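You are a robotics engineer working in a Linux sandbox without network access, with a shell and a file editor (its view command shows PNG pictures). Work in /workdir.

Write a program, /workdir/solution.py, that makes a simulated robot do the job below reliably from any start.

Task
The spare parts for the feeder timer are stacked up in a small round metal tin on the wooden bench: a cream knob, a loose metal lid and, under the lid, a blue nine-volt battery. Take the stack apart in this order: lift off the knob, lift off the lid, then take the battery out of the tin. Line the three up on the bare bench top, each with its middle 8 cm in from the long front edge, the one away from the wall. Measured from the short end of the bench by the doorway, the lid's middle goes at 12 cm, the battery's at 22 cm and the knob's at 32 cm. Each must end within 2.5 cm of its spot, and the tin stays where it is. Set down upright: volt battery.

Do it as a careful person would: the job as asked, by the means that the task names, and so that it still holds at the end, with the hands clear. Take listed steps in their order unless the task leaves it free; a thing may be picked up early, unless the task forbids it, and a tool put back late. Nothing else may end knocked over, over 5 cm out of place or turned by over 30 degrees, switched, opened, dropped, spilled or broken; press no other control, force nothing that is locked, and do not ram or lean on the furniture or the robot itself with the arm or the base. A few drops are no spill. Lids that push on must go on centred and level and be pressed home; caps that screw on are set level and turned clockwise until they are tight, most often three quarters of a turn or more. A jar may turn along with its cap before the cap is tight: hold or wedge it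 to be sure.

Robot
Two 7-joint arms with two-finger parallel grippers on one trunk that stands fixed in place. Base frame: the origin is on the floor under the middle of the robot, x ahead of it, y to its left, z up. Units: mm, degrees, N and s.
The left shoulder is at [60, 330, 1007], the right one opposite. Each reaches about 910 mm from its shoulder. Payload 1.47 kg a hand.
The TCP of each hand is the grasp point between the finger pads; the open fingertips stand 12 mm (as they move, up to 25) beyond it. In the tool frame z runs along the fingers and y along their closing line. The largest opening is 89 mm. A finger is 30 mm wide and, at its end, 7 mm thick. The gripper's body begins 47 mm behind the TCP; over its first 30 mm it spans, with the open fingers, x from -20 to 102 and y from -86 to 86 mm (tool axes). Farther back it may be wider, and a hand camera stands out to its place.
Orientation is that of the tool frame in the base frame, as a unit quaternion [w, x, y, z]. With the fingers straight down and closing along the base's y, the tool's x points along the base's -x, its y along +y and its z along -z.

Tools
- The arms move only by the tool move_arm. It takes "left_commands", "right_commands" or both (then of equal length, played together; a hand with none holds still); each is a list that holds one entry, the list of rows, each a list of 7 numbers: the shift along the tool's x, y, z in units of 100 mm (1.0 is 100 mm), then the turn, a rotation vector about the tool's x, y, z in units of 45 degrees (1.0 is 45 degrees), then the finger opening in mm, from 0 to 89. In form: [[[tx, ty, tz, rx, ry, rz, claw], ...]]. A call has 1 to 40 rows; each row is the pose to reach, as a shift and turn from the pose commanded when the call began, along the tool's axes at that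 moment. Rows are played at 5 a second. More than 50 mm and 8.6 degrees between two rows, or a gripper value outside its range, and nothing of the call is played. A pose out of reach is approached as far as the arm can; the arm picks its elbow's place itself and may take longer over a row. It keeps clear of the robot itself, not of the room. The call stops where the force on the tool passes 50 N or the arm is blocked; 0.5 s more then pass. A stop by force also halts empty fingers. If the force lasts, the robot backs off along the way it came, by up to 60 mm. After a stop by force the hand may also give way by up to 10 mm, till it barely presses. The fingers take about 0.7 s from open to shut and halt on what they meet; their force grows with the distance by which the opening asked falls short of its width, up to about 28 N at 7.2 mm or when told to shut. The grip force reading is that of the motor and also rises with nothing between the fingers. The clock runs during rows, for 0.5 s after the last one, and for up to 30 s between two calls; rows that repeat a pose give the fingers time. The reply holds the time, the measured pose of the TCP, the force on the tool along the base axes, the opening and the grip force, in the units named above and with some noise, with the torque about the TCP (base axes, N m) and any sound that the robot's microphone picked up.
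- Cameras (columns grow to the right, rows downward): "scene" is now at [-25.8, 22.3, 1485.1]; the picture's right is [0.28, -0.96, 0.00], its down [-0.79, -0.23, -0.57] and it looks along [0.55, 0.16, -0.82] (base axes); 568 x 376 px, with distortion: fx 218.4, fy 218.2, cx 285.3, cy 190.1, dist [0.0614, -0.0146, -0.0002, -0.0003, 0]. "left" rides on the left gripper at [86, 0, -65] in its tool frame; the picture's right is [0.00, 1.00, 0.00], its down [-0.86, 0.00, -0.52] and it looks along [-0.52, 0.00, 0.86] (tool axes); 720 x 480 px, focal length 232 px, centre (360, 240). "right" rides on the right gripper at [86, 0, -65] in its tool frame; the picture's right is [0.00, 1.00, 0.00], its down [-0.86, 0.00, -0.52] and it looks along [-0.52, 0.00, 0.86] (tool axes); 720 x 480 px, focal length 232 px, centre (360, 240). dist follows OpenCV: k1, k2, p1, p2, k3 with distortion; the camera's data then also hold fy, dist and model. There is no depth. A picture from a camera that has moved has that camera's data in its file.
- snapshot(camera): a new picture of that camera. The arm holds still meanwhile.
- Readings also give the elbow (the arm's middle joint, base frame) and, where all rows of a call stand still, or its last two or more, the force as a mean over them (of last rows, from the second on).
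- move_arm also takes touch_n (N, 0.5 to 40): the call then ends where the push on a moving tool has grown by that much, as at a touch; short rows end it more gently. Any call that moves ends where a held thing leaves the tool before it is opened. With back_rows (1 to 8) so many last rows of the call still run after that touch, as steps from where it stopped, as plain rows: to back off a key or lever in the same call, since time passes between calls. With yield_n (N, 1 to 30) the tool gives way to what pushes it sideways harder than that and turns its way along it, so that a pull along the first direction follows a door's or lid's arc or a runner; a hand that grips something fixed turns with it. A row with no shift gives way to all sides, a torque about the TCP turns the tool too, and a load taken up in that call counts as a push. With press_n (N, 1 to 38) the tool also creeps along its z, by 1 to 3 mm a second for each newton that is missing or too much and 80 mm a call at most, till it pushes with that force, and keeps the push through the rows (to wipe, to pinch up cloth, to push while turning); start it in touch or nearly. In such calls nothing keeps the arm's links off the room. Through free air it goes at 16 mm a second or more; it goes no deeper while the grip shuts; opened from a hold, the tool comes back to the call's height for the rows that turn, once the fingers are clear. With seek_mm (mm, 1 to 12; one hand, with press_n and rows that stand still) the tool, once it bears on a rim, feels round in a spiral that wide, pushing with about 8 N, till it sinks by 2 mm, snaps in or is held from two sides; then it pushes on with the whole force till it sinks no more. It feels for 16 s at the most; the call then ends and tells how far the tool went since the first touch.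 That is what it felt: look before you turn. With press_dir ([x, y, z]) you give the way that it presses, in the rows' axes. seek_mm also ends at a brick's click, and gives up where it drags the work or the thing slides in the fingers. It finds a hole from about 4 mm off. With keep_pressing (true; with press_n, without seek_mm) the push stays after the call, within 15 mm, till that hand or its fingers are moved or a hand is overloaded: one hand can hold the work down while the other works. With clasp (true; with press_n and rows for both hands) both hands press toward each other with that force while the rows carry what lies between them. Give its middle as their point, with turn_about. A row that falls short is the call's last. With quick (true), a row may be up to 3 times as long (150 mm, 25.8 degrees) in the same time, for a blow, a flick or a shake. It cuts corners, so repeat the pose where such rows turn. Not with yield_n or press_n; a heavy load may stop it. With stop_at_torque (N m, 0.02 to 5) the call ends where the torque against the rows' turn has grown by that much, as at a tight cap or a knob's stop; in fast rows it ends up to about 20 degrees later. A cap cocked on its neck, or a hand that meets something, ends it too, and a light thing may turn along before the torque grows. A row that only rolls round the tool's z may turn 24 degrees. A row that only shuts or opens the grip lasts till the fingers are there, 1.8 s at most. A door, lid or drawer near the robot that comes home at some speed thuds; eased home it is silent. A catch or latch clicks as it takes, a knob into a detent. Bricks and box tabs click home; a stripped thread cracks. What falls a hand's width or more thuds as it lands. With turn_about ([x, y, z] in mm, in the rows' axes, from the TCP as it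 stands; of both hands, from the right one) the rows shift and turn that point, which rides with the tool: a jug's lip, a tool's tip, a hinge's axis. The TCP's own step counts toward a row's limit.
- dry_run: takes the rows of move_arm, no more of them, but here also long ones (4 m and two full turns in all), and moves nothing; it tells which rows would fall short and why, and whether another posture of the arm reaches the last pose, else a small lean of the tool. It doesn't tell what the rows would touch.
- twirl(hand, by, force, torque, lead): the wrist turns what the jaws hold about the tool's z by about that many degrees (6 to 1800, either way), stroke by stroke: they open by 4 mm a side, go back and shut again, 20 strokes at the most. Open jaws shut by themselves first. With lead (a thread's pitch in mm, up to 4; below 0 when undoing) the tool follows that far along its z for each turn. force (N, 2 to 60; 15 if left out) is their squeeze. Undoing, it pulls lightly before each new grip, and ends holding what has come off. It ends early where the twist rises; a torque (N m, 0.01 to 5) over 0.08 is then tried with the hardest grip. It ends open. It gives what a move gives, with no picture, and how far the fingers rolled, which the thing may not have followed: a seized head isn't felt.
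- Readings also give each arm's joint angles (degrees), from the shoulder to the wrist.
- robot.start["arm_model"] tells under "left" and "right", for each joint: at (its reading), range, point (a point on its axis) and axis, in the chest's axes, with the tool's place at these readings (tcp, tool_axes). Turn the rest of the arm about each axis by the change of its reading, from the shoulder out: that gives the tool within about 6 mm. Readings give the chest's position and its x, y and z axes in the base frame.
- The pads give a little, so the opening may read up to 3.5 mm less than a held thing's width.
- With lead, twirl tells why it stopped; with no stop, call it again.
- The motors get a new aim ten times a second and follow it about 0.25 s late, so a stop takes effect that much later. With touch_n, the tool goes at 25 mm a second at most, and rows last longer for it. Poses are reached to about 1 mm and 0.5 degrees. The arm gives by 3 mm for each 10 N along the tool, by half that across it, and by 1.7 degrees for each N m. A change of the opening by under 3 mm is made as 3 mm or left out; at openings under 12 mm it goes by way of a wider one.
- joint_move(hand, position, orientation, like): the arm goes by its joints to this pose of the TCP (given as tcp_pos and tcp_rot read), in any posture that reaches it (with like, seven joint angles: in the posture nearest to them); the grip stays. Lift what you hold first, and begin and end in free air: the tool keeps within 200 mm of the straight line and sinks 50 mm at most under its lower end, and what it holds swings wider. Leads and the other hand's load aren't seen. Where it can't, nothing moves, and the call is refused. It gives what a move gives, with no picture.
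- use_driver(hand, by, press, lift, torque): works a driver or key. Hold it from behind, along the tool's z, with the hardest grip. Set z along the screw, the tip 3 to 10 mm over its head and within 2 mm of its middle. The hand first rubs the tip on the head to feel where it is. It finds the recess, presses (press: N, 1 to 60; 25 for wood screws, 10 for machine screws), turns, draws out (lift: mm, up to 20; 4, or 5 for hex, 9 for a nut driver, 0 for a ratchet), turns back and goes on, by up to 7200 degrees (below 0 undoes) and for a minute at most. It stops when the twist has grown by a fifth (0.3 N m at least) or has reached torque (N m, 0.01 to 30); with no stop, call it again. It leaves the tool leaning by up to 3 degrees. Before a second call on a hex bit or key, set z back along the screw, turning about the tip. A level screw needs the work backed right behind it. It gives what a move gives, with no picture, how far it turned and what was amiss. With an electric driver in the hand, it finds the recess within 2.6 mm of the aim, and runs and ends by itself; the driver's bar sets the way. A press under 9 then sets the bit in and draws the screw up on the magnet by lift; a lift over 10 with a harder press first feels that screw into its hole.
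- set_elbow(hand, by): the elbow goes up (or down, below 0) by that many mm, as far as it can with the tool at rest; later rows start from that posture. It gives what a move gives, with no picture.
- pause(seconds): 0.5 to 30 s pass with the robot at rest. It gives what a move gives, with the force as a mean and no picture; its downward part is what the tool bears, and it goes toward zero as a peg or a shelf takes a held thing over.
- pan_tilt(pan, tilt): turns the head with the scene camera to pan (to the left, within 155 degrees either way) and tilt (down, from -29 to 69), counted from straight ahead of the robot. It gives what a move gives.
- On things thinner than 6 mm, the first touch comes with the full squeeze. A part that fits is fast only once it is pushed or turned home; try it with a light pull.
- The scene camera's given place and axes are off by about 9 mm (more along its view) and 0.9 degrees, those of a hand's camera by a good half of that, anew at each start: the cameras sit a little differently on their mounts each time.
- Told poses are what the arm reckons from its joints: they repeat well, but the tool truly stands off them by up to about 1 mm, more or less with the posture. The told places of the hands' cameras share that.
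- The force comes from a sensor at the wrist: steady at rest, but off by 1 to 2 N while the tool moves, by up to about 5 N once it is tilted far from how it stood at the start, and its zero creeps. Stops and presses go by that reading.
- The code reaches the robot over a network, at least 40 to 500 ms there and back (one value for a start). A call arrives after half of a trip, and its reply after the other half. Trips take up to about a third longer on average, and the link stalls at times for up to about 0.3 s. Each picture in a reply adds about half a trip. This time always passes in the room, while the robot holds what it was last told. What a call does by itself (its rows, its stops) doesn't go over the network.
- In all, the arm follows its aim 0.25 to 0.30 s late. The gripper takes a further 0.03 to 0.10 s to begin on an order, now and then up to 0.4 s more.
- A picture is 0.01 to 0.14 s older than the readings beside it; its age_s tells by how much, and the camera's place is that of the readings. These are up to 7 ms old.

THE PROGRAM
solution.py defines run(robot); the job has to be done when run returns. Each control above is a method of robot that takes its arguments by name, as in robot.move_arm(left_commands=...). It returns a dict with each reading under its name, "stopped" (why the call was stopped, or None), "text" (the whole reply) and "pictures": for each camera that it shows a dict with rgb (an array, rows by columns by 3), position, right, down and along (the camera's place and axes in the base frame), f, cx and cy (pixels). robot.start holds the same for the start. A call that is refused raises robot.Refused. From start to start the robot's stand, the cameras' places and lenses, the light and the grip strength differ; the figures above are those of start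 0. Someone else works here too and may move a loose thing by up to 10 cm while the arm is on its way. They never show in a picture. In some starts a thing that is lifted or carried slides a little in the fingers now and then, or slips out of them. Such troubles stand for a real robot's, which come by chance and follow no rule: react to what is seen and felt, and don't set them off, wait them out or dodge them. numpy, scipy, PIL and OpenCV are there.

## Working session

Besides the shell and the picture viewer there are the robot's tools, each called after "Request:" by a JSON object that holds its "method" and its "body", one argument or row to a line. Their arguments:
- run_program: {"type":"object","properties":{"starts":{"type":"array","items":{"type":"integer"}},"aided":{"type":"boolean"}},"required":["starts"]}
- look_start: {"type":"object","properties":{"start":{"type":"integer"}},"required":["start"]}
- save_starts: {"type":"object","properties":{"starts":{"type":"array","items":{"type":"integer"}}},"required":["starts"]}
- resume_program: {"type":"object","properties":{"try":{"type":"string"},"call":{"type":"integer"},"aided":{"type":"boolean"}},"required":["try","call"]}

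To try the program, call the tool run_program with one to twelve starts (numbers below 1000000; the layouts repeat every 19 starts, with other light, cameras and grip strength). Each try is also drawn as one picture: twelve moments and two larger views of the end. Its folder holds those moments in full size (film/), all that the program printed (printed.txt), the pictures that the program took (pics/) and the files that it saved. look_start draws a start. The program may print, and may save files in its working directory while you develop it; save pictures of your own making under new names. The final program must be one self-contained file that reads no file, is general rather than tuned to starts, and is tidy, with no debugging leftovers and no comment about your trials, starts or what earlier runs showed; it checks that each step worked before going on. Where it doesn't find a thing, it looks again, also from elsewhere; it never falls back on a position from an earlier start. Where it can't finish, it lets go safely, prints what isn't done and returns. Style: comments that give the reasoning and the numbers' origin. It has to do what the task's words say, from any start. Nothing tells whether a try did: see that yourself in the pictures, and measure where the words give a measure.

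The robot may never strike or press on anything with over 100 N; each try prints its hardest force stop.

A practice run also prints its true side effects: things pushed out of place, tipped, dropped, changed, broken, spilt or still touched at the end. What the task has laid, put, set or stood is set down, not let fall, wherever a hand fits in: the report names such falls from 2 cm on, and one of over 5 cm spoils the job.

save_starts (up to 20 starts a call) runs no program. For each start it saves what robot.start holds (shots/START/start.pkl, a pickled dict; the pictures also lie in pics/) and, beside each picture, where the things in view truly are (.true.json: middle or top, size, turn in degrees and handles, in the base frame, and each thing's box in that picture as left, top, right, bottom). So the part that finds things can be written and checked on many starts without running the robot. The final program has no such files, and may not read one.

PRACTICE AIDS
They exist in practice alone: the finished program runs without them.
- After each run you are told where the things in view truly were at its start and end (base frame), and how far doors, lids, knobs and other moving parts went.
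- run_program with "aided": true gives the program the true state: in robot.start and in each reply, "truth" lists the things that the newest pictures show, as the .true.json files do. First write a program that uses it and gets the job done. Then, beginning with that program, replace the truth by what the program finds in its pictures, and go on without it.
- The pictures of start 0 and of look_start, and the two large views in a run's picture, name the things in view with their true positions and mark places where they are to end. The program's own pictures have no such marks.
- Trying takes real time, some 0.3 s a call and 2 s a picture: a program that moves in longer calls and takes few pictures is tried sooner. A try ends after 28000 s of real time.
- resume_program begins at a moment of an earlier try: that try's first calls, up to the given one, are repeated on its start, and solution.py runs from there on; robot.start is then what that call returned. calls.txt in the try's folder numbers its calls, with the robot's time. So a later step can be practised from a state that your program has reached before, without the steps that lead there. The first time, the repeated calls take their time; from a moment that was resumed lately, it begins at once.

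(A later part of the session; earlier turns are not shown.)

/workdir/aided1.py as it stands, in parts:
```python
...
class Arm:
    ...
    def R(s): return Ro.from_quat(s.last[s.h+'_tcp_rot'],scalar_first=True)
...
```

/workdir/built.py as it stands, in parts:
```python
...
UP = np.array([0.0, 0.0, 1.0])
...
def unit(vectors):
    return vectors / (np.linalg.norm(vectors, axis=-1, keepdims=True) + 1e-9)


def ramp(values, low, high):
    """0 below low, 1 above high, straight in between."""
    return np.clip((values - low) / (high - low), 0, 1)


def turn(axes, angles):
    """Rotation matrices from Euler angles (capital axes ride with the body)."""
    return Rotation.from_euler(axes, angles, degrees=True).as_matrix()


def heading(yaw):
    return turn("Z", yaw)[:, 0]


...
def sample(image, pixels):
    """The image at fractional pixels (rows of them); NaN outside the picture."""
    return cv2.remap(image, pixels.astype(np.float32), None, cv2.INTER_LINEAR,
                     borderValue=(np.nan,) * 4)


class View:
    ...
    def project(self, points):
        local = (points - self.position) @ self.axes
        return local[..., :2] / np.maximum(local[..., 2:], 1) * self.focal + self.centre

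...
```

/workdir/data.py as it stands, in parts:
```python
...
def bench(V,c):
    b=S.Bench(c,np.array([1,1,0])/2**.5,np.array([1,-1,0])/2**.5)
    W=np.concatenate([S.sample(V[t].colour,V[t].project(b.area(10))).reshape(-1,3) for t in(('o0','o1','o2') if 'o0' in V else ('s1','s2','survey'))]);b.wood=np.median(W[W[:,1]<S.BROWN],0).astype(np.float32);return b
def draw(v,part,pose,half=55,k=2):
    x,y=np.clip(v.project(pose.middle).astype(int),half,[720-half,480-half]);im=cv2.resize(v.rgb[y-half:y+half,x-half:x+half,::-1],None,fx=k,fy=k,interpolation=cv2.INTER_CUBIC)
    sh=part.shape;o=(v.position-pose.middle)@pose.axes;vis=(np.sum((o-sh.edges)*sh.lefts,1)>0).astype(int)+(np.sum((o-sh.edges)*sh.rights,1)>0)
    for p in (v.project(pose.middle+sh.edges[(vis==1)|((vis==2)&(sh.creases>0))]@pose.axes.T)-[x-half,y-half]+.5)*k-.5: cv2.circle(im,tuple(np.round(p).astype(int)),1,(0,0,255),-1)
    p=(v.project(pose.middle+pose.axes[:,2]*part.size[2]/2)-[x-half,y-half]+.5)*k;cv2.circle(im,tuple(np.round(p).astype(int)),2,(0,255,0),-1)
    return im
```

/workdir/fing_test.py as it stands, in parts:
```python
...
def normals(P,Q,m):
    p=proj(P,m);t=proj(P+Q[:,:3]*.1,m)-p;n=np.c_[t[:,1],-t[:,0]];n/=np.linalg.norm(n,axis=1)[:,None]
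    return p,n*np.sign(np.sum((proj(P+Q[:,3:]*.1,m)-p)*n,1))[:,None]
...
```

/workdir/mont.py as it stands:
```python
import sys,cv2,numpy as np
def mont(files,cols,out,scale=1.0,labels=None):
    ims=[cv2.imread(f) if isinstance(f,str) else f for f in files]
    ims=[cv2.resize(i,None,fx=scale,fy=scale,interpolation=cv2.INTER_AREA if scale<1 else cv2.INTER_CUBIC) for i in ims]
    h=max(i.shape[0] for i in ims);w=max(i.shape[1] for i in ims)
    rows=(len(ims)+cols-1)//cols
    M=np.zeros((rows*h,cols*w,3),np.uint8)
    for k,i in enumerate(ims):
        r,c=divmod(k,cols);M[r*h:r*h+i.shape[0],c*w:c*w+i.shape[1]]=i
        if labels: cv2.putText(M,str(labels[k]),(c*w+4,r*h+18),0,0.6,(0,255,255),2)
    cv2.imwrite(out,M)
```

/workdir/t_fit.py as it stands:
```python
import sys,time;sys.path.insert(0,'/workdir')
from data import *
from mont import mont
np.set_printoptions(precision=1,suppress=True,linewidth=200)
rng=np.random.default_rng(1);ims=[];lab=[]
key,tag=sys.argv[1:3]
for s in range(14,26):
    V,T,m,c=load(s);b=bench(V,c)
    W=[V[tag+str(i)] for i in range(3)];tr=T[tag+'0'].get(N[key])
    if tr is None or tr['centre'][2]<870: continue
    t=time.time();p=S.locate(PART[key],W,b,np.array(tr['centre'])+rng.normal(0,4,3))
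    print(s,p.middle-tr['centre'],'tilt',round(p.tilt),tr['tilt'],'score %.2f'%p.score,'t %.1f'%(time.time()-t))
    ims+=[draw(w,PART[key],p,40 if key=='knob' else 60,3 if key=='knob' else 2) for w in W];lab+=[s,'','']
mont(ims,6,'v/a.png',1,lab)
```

View /workdir/v/b.png

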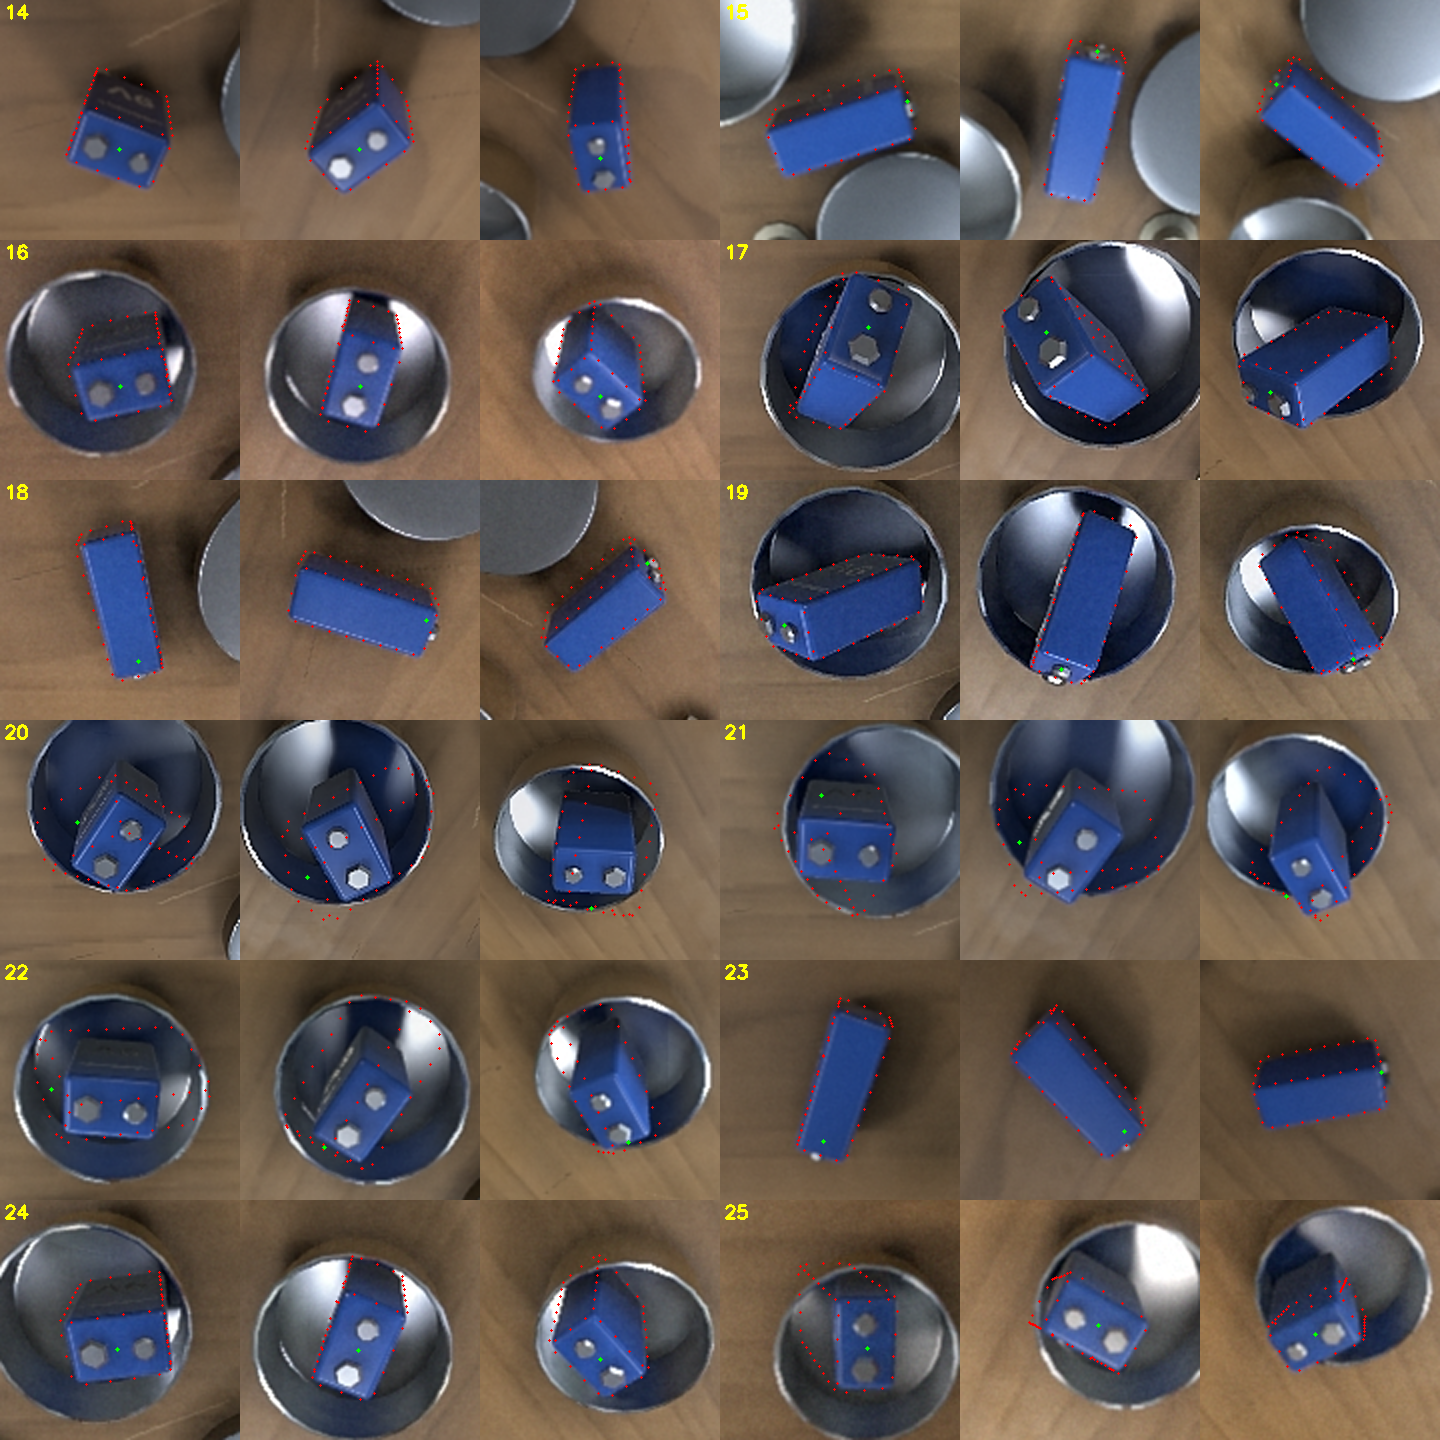

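View /workdir/v/a.png

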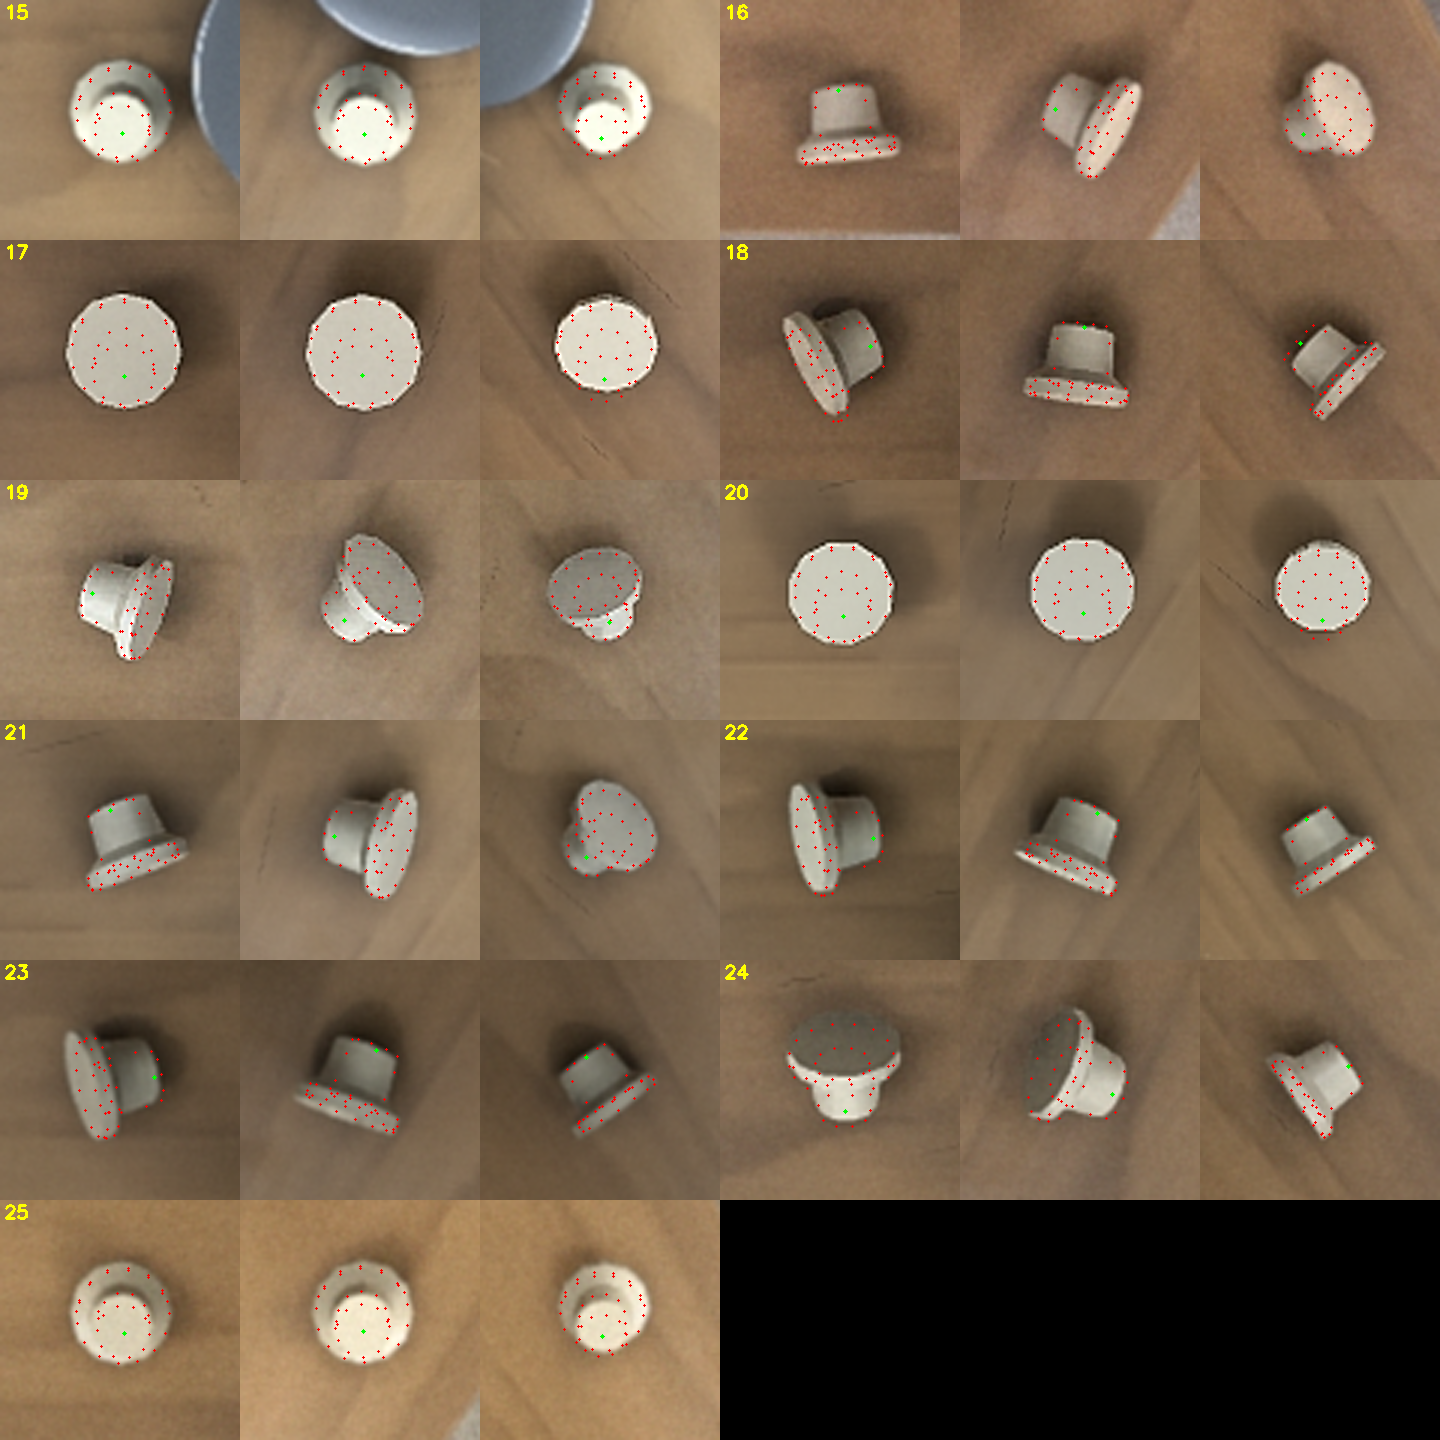

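```bash
cd /workdir && cat > src/p5_parts.py <<'E'
# ------------------------------------------------------------------ the parts

def circle(diameter, sides):
    """A polygon whose sides touch the circle at their middles."""
    radius = diameter / 2 / np.cos(np.pi / sides)
    return radius * np.array([heading(yaw)[:2] for yaw in np.arange(sides) * 360 / sides])


class Prism:
    """An upright prism around a part's z, as points on its edges and faces.

    Its outline runs counter-clockwise. One of more than four corners stands for a
    circle, whose sides meet without a crease.
    """

    def __init__(self, outline, bottom, top, spacing=6):
        def spread(start, end):
            count = max(1, round(np.linalg.norm(end - start) / spacing))
            return start + np.outer(np.arange(count) + 0.5, end - start) / count, (end - start) / count

        self.bottom, self.top = bottom, top
        ring = np.c_[outline, np.zeros(len(outline))]
        sides = np.roll(ring, -1, 0) - ring
        outward = unit(np.cross(sides, UP))
        self.radius = float(ring[0] @ outward[0])
        self.corners = np.vstack([ring + bottom * UP, ring + top * UP])
        edges, faces = [], []
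        for i, (corner, side, normal) in enumerate(zip(ring, sides, outward)):
            low, high, tall = corner + bottom * UP, corner + top * UP, top - bottom
            # Each edge has a face to its left and right, and the narrower one's width if they form a crease.
            for start, end, left, right, crease in (
                    (low, low + side, normal, -UP, tall), (high, high + side, UP, normal, tall),
                    (low, high, outward[i - 1], normal, self.radius * (len(ring) == 4))):
                points, step = spread(start, end)
                edges += [(point, step, left, right, crease) for point in points]
            points, step = spread(low, low + side)
            for point in points:
                rungs, rise = spread(point, point + tall * UP)
                faces += [(rung, np.cross(step, rise)) for rung in rungs]
                # The ends are read near their rim: the middle may carry the knob or terminals.
                inset, area = point * [0.8, 0.8, 0], np.linalg.norm(step) * (corner @ normal) / 2
                faces += [(inset + top * UP, UP * area), (inset + bottom * UP, -UP * area)]
        self.edges, self.steps, self.lefts, self.rights, self.creases = (
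            np.array(column, np.float32) for column in zip(*edges))
        self.faces, self.areas = (np.array(column, np.float32) for column in zip(*faces))

    def crossed(self, lens, points, margin):
        """Whether the sight lines to the points pass through this prism, taken as round,
        and whether they do so before they get there."""
        rays = points - lens
        ends = (np.array([self.bottom, self.top], np.float32)[:, None, None] - lens[..., 2]) / (rays[..., 2] + 1e-6)
        nearest = -np.sum(lens[..., :2] * rays[..., :2], -1) / (np.sum(rays[..., :2] ** 2, -1) + 1e-6)
        way = np.clip(nearest, ends.min(0), ends.max(0))
        through = np.linalg.norm(lens[..., :2] + way[..., None] * rays[..., :2], axis=-1) < self.radius + margin
        return through, through & (way < 1)


@dataclass(eq=False)
class Part:
    name: str
    size: tuple  # along its own x, y and z, where z is up when it is upright
    prisms: list  # what shows in its own colour, around its middle
    blueness: tuple  # above the wood's: from where to where its colour fades in, and out again
    rests: list  # (tilt, spin about its own z) in which it can lie still on a flat top
    girth: float  # the length of its outline, roughly, from any side
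    spot: float = None  # where it belongs: this far from the short end of the bench
    studs: tuple = ()  # metal studs on its top

    def likeness(self, colour):
        """0 to 1 for each pixel: how well its colour (relative to the wood's) suits the part."""
        rise, fall = self.blueness[:2], self.blueness[2:]
        return ramp(colour[..., 1], *rise) * (1 - ramp(colour[..., 1], *fall))

    def depth(self, axes):
        """How far its lowest point lies under its middle, for one or many orientations."""
        corners = np.vstack([prism.corners for prism in self.prisms])
        corners = np.vstack([corners, corners[corners[:, 2] == corners[0, 2]] * [1, 1, 0] - self.size[2] / 2 * UP])
        return np.max(-axes[..., 2, :] @ corners.T, -1)


# Sizes and colours are measured on the parts. The knob is a skirt with a stem on it.
# The sides of lid and tin mirror the wood, so only the lid's top and the tin's mouth
# show as metal.
KNOB = Part("knob", (22, 22, 15), [Prism(circle(21.8, 14), -7.5, -4), Prism(circle(12.4, 10), -3, 7.5)],
            (0.17, 0.29, 0.43, 0.53), [(0, 0), (180, 0), (111, 0)], 70, spot=320)
LID = Part("lid", (66, 66, 13), [Prism(circle(65.5, 28), 6.4, 6.5)],
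           (0.25, 0.5, 0.8, 1.1), [(0, 0)], 190, spot=120)
BATTERY = Part("battery", (26, 17, 45), [Prism([(13, 8.5), (-13, 8.5), (-13, -8.5), (13, -8.5)], -22.5, 22.5)],
               (0.9, 1.5, 8, 9), [(0, 0), (180, 0), (90, 0), (90, 90)], 120, spot=220,
               studs=((-6.4, 0, 24), (6.4, 0, 24)))
TIN = Part("tin", (60, 60, 30), [Prism(circle(60, 28), 14.9, 15)], (0.2, 0.5, 8, 9), [(0, 0)], 175)


@dataclass
class Pose:
    middle: np.ndarray
    axes: np.ndarray
    score: float = 0.0

    @property
    def tilt(self):
        return float(np.degrees(np.arccos(np.clip(self.axes[2, 2], -1, 1))))


def match(part, view, image, middles, axes, gap):
    """How well the part, in each of the given poses, explains a picture.

    It gains where its outline runs between its colour and another, and where any of
    its edges lies on a step in the picture; it loses where an edge finds no step or a
    face covers the wrong colour. gap is how far to both sides of an edge the picture
    is read. image holds the part's likeness, the light and the blueness.
    """
    to_camera = (axes.transpose(0, 2, 1) @ view.axes).astype(np.float32)
    middles = ((middles - view.position) @ view.axes).astype(np.float32)[:, None]
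    lens = -middles @ to_camera.transpose(0, 2, 1)  # the camera, in the part's own axes
    distance = np.linalg.norm(lens, axis=2)

    def pixels(points):
        local = points @ to_camera + middles
        return local[..., :2] / np.maximum(local[..., 2:], 1) * view.focal + view.centre.astype(np.float32)

    def facing(points, normals):
        return (lens[:, 0] @ normals.T - np.sum(points * normals, 1)) / distance

    gain = wrong = area = 0
    for prism in part.prisms:
        left, right = facing(prism.edges, prism.lefts), facing(prism.edges, prism.rights)
        outline = np.sign(left) / 2 - np.sign(right) / 2
        # A crease next to a face seen edge-on would count the outline a second time.
        shown = abs(outline) + ramp(np.minimum(left, right) * prism.creases, gap, 2 * gap)
        for other in part.prisms:
            if other is not prism:
                overlaps, hidden = other.crossed(lens, prism.edges, gap)
                outline, shown = outline * ~overlaps, shown * ~hidden
        # The normal of the plane through the lens and an edge is that edge's normal in the picture.
        across = (np.cross(prism.steps, prism.edges - lens) @ to_camera)[..., :2] / distance[..., None]
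        length = np.linalg.norm(across, axis=2)
        reach = across * (gap * view.focal / (middles[..., 2] * length + 1e-6))[..., None]
        at = pixels(prism.edges)
        step = sample(image, at + reach) - sample(image, at - reach)
        # A step of 0.3 in log light or of 0.15 in blueness is a plain edge; grain and shading give 0.3 of that.
        sharp = np.tanh(abs(step[..., 1]) / 0.3 + abs(step[..., 2]) / 0.15) - 0.3
        gain += np.nansum(length * (0.6 * outline * step[..., 0] + 0.5 * shown * sharp), 1)

        shown = np.maximum(facing(prism.faces, prism.areas), 0)
        wrong += np.nansum(shown * (1 - sample(image, pixels(prism.faces))[..., 0]), 1)
        area += shown.sum(1)
    score = gain / part.girth - 0.5 * wrong / area

    # A terminal is a grey dot, with the part's colour all round where its end is in view.
    # Nothing in the tin's reflections looks like that.
    for stud in part.studs:
        spots = np.float32(stud) + np.float32([(0, 0, 0)] + [(*xy, -1.5) for xy in circle(10.5, 6)])
        colour = sample(image, pixels(spots))
        grey = ramp(colour[:, 0, 2], 0.2, 0.4) * (1 - ramp(colour[:, 0, 2], 0.7, 1.1))
        toward = lens[:, 0, 2] / distance[:, 0]
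        ringed = np.mean(colour[:, 1:, 0], 1)
        score += np.nan_to_num(grey * (0.03 * (toward > -0.4) + 0.2 * ramp(toward, 0.2, 0.7) * ringed))
    return score


def fit(part, views, bench, middles, axes, freedom, spread):
    """The pose that best explains the pictures, improved from the given ones by trial.

    freedom tells, for each starting pose, which of its shifts along and turns about
    the base's x, y and z may change; spread is how far off they may be.
    """
    images = []
    for view in views:
        colour = view.colour - bench.wood
        images.append(np.dstack([part.likeness(colour), colour[..., :2]]))
    random = np.random.default_rng(0)
    # Many poses get a few wide trials, and ever fewer get ever more and finer ones.
    for size, kept in zip(np.geomspace(spread, 0.25, 36), [len(middles)] * 12 + [24] * 10 + [6] * 14):
        middles, axes, freedom = middles[:kept], axes[:kept], freedom[:kept]
        count, trials = len(middles), int(np.clip(600 / len(middles), 16, 60))
        change = random.normal(0, size / 2, (count, trials, 6)) * freedom[:, None]
        change[:, 0] = 0
        turns = Rotation.from_rotvec(change[..., 3:].reshape(-1, 3) * 2 / max(part.size)).as_matrix()
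        middles = (middles[:, None] + change[..., :3]).reshape(-1, 3)
        axes = turns @ np.repeat(axes, trials, 0)
        # Nothing can lie in the bench top.
        middles[:, 2] = np.maximum(middles[:, 2], bench.height - 1 + part.depth(axes))
        scores = np.mean([match(part, view, image, middles, axes, 1 + size / 4)
                          for view, image in zip(views, images)], 0).reshape(count, trials)
        scores -= 0.05 * freedom[:, 3:4]  # a part rests flat unless the pictures clearly say otherwise
        order = np.argsort(-scores.max(1))
        best = order * trials + scores.argmax(1)[order]
        middles, axes, freedom = middles[best], axes[best], freedom[order]
    return Pose(middles[0], axes[0], float(scores.max()))


def locate(part, views, bench, near, spread=8):
    """The part's pose near a point: resting on any of its sides, or leaning on something."""
    starts = [(rest, 0) for rest in part.rests]
    if part is BATTERY:
        starts += [((45, 0), 1), ((45, 90), 1)]
    elif part is not TIN:
        starts += [((25, 0), 1)]
    angles, freedom = [], []
    for (tilt, spin), leaning in starts:
        for yaw in range(0, 360, 30):
            angles.append((yaw, tilt, spin))
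            freedom.append((1, 1, 1, leaning, leaning, 1))
    middles = np.tile(near, (len(angles), 1))
    return fit(part, views, bench, middles, turn("ZYZ", angles), np.array(freedom), spread)


E
python - <<'E'
s=open('/workdir/data.py').read()
a=s.index("    sh=part.shape;o=");b=s.index("    p=(v.project(pose.middle+pose.axes[:,2]")
s=s[:a]+'''    for sh in part.prisms:
      o=(v.position-pose.middle)@pose.axes;vis=(np.sum((o-sh.edges)*sh.lefts,1)>0).astype(int)+(np.sum((o-sh.edges)*sh.rights,1)>0)
      for p in (v.project(pose.middle+sh.edges[(vis==1)|((vis==2)&(sh.creases>0))]@pose.axes.T)-[x-half,y-half]+.5)*k-.5: cv2.circle(im,tuple(np.round(p).astype(int)),1,(0,0,255),-1)
'''+s[b:]
open('/workdir/data.py','w').write(s)
E
python t_fit.py bat bat; cp v/a.png v/b.png; python t_fit.py knob knob;python t_fit.py knob stack; python t_fit.py lid lid; python t_fit.py lid stack; python t_fit.py tin bat
```

```text
14 [ 0.6  0.9 -0.5] tilt 0 0 score 0.60 t 0.8
15 [-1.   0.3  0.1] tilt 90 90 score 0.59 t 0.8
16 [ 0.6  1.2 -0.4] tilt 0 0 score 0.69 t 0.9
17 [ 1.   1.9 -1.2] tilt 42 41 score 0.85 t 0.8
18 [-2.2  0.4  0.9] tilt 90 90 score 0.56 t 0.8
19 [-0.   1.3 -0.3] tilt 49 51 score 0.73 t 0.9
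20 [-3.9  4.2  1.3] tilt 15 0 score 0.71 t 0.8
21 [-7.   4.8  1.1] tilt 24 0 score 0.67 t 0.8
22 [-0.5 -1.7 -0.6] tilt 9 0 score 0.60 t 0.8
23 [ 0.3  0.9 -1. ] tilt 90 90 score 0.61 t 0.8
24 [ 1.3  1.1 -0.1] tilt 0 0 score 0.69 t 0.8
25 [-1.2 -1.3 -1.2] tilt 5 0 score 0.59 t 0.7
15 [-0.8  0.2  4.9] tilt 0 0 score 0.86 t 1.1
16 [ 0.9 -0.1  1.4] tilt 111 111 score 0.83 t 1.0
17 [-0.1 -0.5  4.6] tilt 180 180 score 0.77 t 1.0
18 [-2.1 -1.   5.4] tilt 111 111 score 0.69 t 1.1
19 [-0.6  0.8  1.4] tilt 111 111 score 0.89 t 1.0
20 [-0.2 -0.2  4.2] tilt 180 180 score 0.75 t 1.0
21 [ 0.4 -0.1  0.5] tilt 111 111 score 0.83 t 1.1
22 [-1.2  0.3  2.5] tilt 111 111 score 0.85 t 1.0
23 [-0.4  1.5  1.1] tilt 111 111 score 0.82 t 1.0
24 [0.3 1.  1.5] tilt 111 111 score 0.64 t 1.0
25 [-0.3 -0.2  3.6] tilt 0 0 score 0.89 t 1.0
14 [0.6 0.3 2. ] tilt 0 0 score 0.82 t 1.0
15 [-0.4 -0.7  2.8] tilt 0 0 score 0.79 t 1.0
16 [-0.9 -1.4  3.1] tilt 7 0 score 0.68 t 1.0
17 [-0.1 -0.1  2.8] tilt 0 0 score 0.85 t 1.1
18 [-1.3 -0.9  4. ] tilt 3 0 score 0.77 t 1.2
19 [-0.8  0.2  2. ] tilt 0 0 score 0.94 t 1.1
20 [-0.6 -0.9  1.9] tilt 0 0 score 0.90 t 1.1
21 [-1.5 -1.1  2.5] tilt 0 0 score 0.76 t 1.1
22 [ 0.2 -0.5  1.2] tilt 0 0 score 0.79 t 1.1
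23 [0.1 0.4 2.4] tilt 0 0 score 0.76 t 1.0
24 [0.6 0.6 0.4] tilt 0 0 score 0.77 t 1.1
25 [-0.7 -1.   1.7] tilt 0 0 score 0.72 t 1.0
14 [0.8 1.  1. ] tilt 0 0 score 0.91 t 0.6
15 [0.1 0.3 2.4] tilt 0 0 score 0.86 t 0.6
16 [ 0.1 -0.3  0.6] tilt 0 0 score 0.85 t 0.6
17 [0.3 0.4 2. ] tilt 0 180 score 0.95 t 0.6
18 [-1.7  0.9  3.5] tilt 0 0 score 0.75 t 0.6
19 [0.2 0.5 1.2] tilt 0 0 score 0.93 t 0.6
20 [-0.1  0.5  1.1] tilt 0 0 score 0.94 t 0.6
21 [-0.8 -0.9  0.6] tilt 0 0 score 0.90 t 0.6
22 [-0.   0.1  0.8] tilt 0 0 score 0.93 t 0.5
23 [0.9 0.6 1.5] tilt 0 0 score 0.88 t 0.5
24 [1.3 1.1 0.1] tilt 0 0 score 0.91 t 0.6
25 [-0.4 -0.2  1. ] tilt 0 0 score 0.94 t 0.6
14 [0.8 1.2 0.1] tilt 0 0 score 0.91 t 0.5
15 [-0.2  0.4  0.4] tilt 0 0 score 0.89 t 0.5
16 [-0.4  0.  -0.1] tilt 0 0 score 0.89 t 0.6
17 [0.  0.8 0.4] tilt 0 0 score 0.92 t 0.6
18 [-0.9 -0.1  1.7] tilt 0 0 score 0.79 t 0.5
19 [-0.8  0.7  0.6] tilt 0 0 score 0.90 t 0.5
20 [-0.5 -0.3  0.6] tilt 0 0 score 0.93 t 0.6
21 [-0.7 -0.7  0.3] tilt 0 0 score 0.90 t 0.6
22 [ 0.3  0.4 -0.3] tilt 0 0 score 0.93 t 0.6
23 [0.1 1.3 0.7] tilt 0 0 score 0.92 t 0.5
24 [ 0.5  0.9 -0.2] tilt 0 0 score 0.91 t 0.5
25 [-0.4  0.4 -0.3] tilt 0 0 score 0.93 t 0.6
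14 [1.  1.3 0. ] tilt 0 0 score 0.66 t 0.6
15 [-1.1 -0.6  1.6] tilt 0 0 score 0.69 t 0.5
16 [-0.2 -0.4 -0.3] tilt 0 0 score 0.80 t 0.5
17 [0.3 0.8 0.4] tilt 0 0 score 0.82 t 0.6
18 [-1.1  0.2 -0.5] tilt 0 0 score 0.41 t 0.6
19 [-0.2  0.3  0.7] tilt 0 0 score 0.85 t 0.5
20 [ 0.1 -0.3  0.6] tilt 0 0 score 0.88 t 0.5
21 [-0.2 -1.1  0.2] tilt 0 0 score 0.79 t 0.6
22 [-0.4  0.9  0.1] tilt 0 0 score 0.86 t 0.6
23 [0.3 0.6 0.6] tilt 0 0 score 0.43 t 0.6
24 [ 1.3  0.8 -0.6] tilt 0 0 score 0.82 t 0.5
25 [-0.3  0.5  0.2] tilt 0 0 score 0.82 t 0.5
```

```bash
cd /workdir && grep -A2 "as was asked" runs/004_start5/trace.txt | cut -c1-330 | head -12; cat > solution.py <<'E'
import numpy as np
from scipy.spatial.transform import Rotation as Ro
def run(robot):
    s=robot.start
    p=np.array(s['left_tcp_pos']);R=Ro.from_quat(s['left_tcp_rot'],scalar_first=True)
    def rows(L):
        out=[];prev=np.zeros(3)
        for q,y,pi in L:
            w=(R.inv()*Ro.from_euler('ZY',[y,180+pi],degrees=True)).as_rotvec(degrees=True);n=np.linalg.norm(w)+1e-9
            w=min((w,w*(1-360/n)),key=lambda a:np.linalg.norm(a-prev));prev=w
            out.append([*map(float,R.inv().apply(np.array(q)-p)/100),*map(float,w/45),40.])
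        return out
    for L in ([((560,100,990),45,0),((560,100,990),135,0),((560,100,920),135,70)],[((560,100,990),45,0),((660,20,990),135,0),((660,20,990),225,0),((660,20,990),300,0),((660,20,990),355,0),((660,20,990),300,0)],[((660,20,990),45,0),((660,20,920),0,70)]):
        r=robot.dry_run(left_commands=[rows(L)]);print({k:v for k,v in r.items() if k not in('pictures','truth')})
    try: print(robot.dry_run(left_commands=[[[0,0,0,0,0,1.,40]]*41])['text'])
    except robot.Refused as e: print('REF',e)
    print([ (j['at'],j['range']) for j in s['arm_model']['left']['joints']] if 'joints' in s['arm_model']['left'] else s['arm_model']['left'])
E
```

```text
go [530.9 134.3 903. ] err [0.7 0.6 7.6] ang 0.18 w 18.0 27.3 F [0.1, 0.2, 0.3] t 31.8 ["stopped in row 5 (left hand): the force on the tool changed by as much as was asked; the commanded pose now lies on the row's line, as far along as the tool got"]
go [531.6 134.9 910.6] err [0.  0.  0.1] ang 0.0 w 44.6 0.0 F [-0.2, 0.3, 0.0] t 33.7 []
go [530.9 134.3 995. ] err [-1.   0.   0.3] ang 0.0 w 44.6 0.0 F [-0.1, 0.1, -0.2] t 35.3 []
--
go [389.5  -7.1 897.6] err [-0.4 -0.9  3.7] ang 0.18 w 65.5 27.7 F [-0.1, 0.1, 0.6] t 51.5 ["stopped in row 6 (left hand): the force on the tool changed by as much as was asked; the commanded pose now lies on the row's line, as far along as the tool got"]
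go [389.1  -8.  901.3] err [0. 0. 0.] ang 0.0 w 88.9 0.0 F [-0.1, 0.1, 0.1] t 53.1 []
go [389.5  -7.1 995. ] err [-0.6  0.3  0.2] ang 0.11 w 88.9 0.1 F [-0.1, 0.3, -0.3] t 54.8 []
--
go [460.2  63.6 903.1] err [ 0.2  0.2 31.6] ang 0.13 w 16.9 27.8 F [0.3, 0.3, 0.1] t 70.6 ["stopped in row 6 (left hand): the force on the tool changed by as much as was asked; the commanded pose now lies on the row's line, as far along as the tool got"]
go [460.4  63.8 934.7] err [0. 0. 0.] ang 0.11 w 44.6 0.0 F [0.0, 0.3, -0.1] t 72.2 []
go [460.2  63.6 995. ] err [ 0.  -0.1 -0.5] ang 0.0 w 44.6 0.0 F [0.1, 0.0, 0.1] t 73.7 []
```

Request:
{"method": "run_program", "body": {
  "starts": [0]
}}

```text
start 0: the program ran to its end; ended at 1 s after 4 calls; force stops 0; side effects: none; picture: runs/006_start0/film.png
truly, at the start (base frame, mm): cream guitar knob middle [658.0, 21.0, 939.0], turned 45.0 degrees; archery bench top [1146.0, 339.0, 880.0], turned 45.0 degrees; split shot tin lid middle [658.0, 21.0, 925.0], turned 45.0 degrees; split shot tin middle [658.0, 21.0, 895.0], turned 45.0 degrees; grain scale tare button middle [535.0, -120.0, 902.0], slid to -0.0 (shut 0.0, open 3.0); grain scale power button middle [587.0, -68.0, 902.0], slid to -0.0 (shut 0.0, open 3.0); grain scale middle [594.0, -127.0, 889.0], turned -135.0 degrees; feeder run time dial middle [694.0, -192.0, 915.0], turned to 0.0 degrees (shut 0.0, open 180.0); feeder spinner plate middle [771.0, -219.0, 997.0], turned to 0.0 degrees (shut 0.0, open 360.0)
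truly, at the end (base frame, mm): cream guitar knob middle [658.0, 21.0, 939.0], turned 45.0 degrees; archery bench top [1146.0, 339.0, 880.0], turned 45.0 degrees; split shot tin lid middle [658.0, 21.0, 925.0], turned 45.0 degrees; split shot tin middle [658.0, 21.0, 895.0], turned 45.0 degrees; grain scale tare button middle [535.0, -120.0, 902.0], slid to -0.0 (shut 0.0, open 3.0); grain scale power button middle [587.0, -68.0, 902.0], slid to -0.0 (shut 0.0, open 3.0); grain scale middle [594.0, -127.0, 889.0], turned -135.0 degrees; feeder run time dial middle [694.0, -192.0, 915.0], turned to 0.0 degrees (shut 0.0, open 180.0); feeder spinner plate middle [771.0, -219.0, 997.0], turned to 0.0 degrees (shut 0.0, open 360.0)
truly, parts that move: grain scale tare button slides from 0 (shut) to 3 (open) mm: -0 at the start, -0 to -0 on the way, -0 at the end; grain scale power button slides from 0 (shut) to 3 (open) mm: -0 at the start, -0 to -0 on the way, -0 at the end; feeder run time dial turns from 0 (shut) to 180 (open) degrees: 0 at the start, 0 to 0 on the way, 0 at the end; feeder spinner plate turns from 0 (shut) to 360 (open) degrees: 0 at the start, 0 to 0 on the way, 0 at the end
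{'stopped': None, 'text': 'every row is in reach', 'every row is in reach': ''}
{'stopped': None, 'text': 'left hand would fall short: row 5 (row 5: joint 7 at its end (1 is at the shoulder); short by 1.0 mm and 10.0 degrees; another posture of the arm reaches the last pose)', 'left hand would fall short': 'row 5 (row 5: joint 7 at its end (1 is at the shoulder); short by 1.0 mm and 10.0 degrees; another posture of the arm reaches the last pose)'}
{'stopped': None, 'text': 'left hand would fall short: row 2 (row 2: the arm is stretched; short by 67.0 mm and 80.0 degrees; no clear posture reaches the last pose from here)', 'left hand would fall short': 'row 2 (row 2: the arm is stretched; short by 67.0 mm and 80.0 degrees; no clear posture reaches the last pose from here)'}
REF the rows must be a list of 1 to 40 entries
{'at': [51.33, -35.19, -17.41, 120.14, -9.96, 93.77, -143.81], 'range': [[-175.0, 175.0], [-116.0, 118.0], [-175.0, 175.0], [-3.0, 181.0], [-175.0, 175.0], [-95.0, 178.0], [-175.0, 175.0]], 'point': [[60.0, 330.0, 0.0], [60.0, 330.0, 0.0], [-45.5, 461.9, 239.4], [-7.7, 439.7, 268.3], [271.7, 251.1, 366.9], [271.7, 251.1, 366.9], [332.9, 206.1, 269.8]], 'axis': [[0.0, 0.0, -1.0], [0.7808, 0.6248, 0.0], [0.3601, -0.45, -0.8172], [0.5923, 0.7871, -0.1724], [-0.8042, 0.5908, -0.0653], [0.5921, 0.8059, 0.0002], [0.0002, -0.0004, 1.0]], 'slides': [False, False, False, False, False, False, False], 'tcp': [332.9, 206.2, 120.0], 'tool_axes': [[-1.0, 0.0019, 0.0002], [0.0019, 1.0, 0.0004], [-0.0002, 0.0004, -1.0]]}
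```

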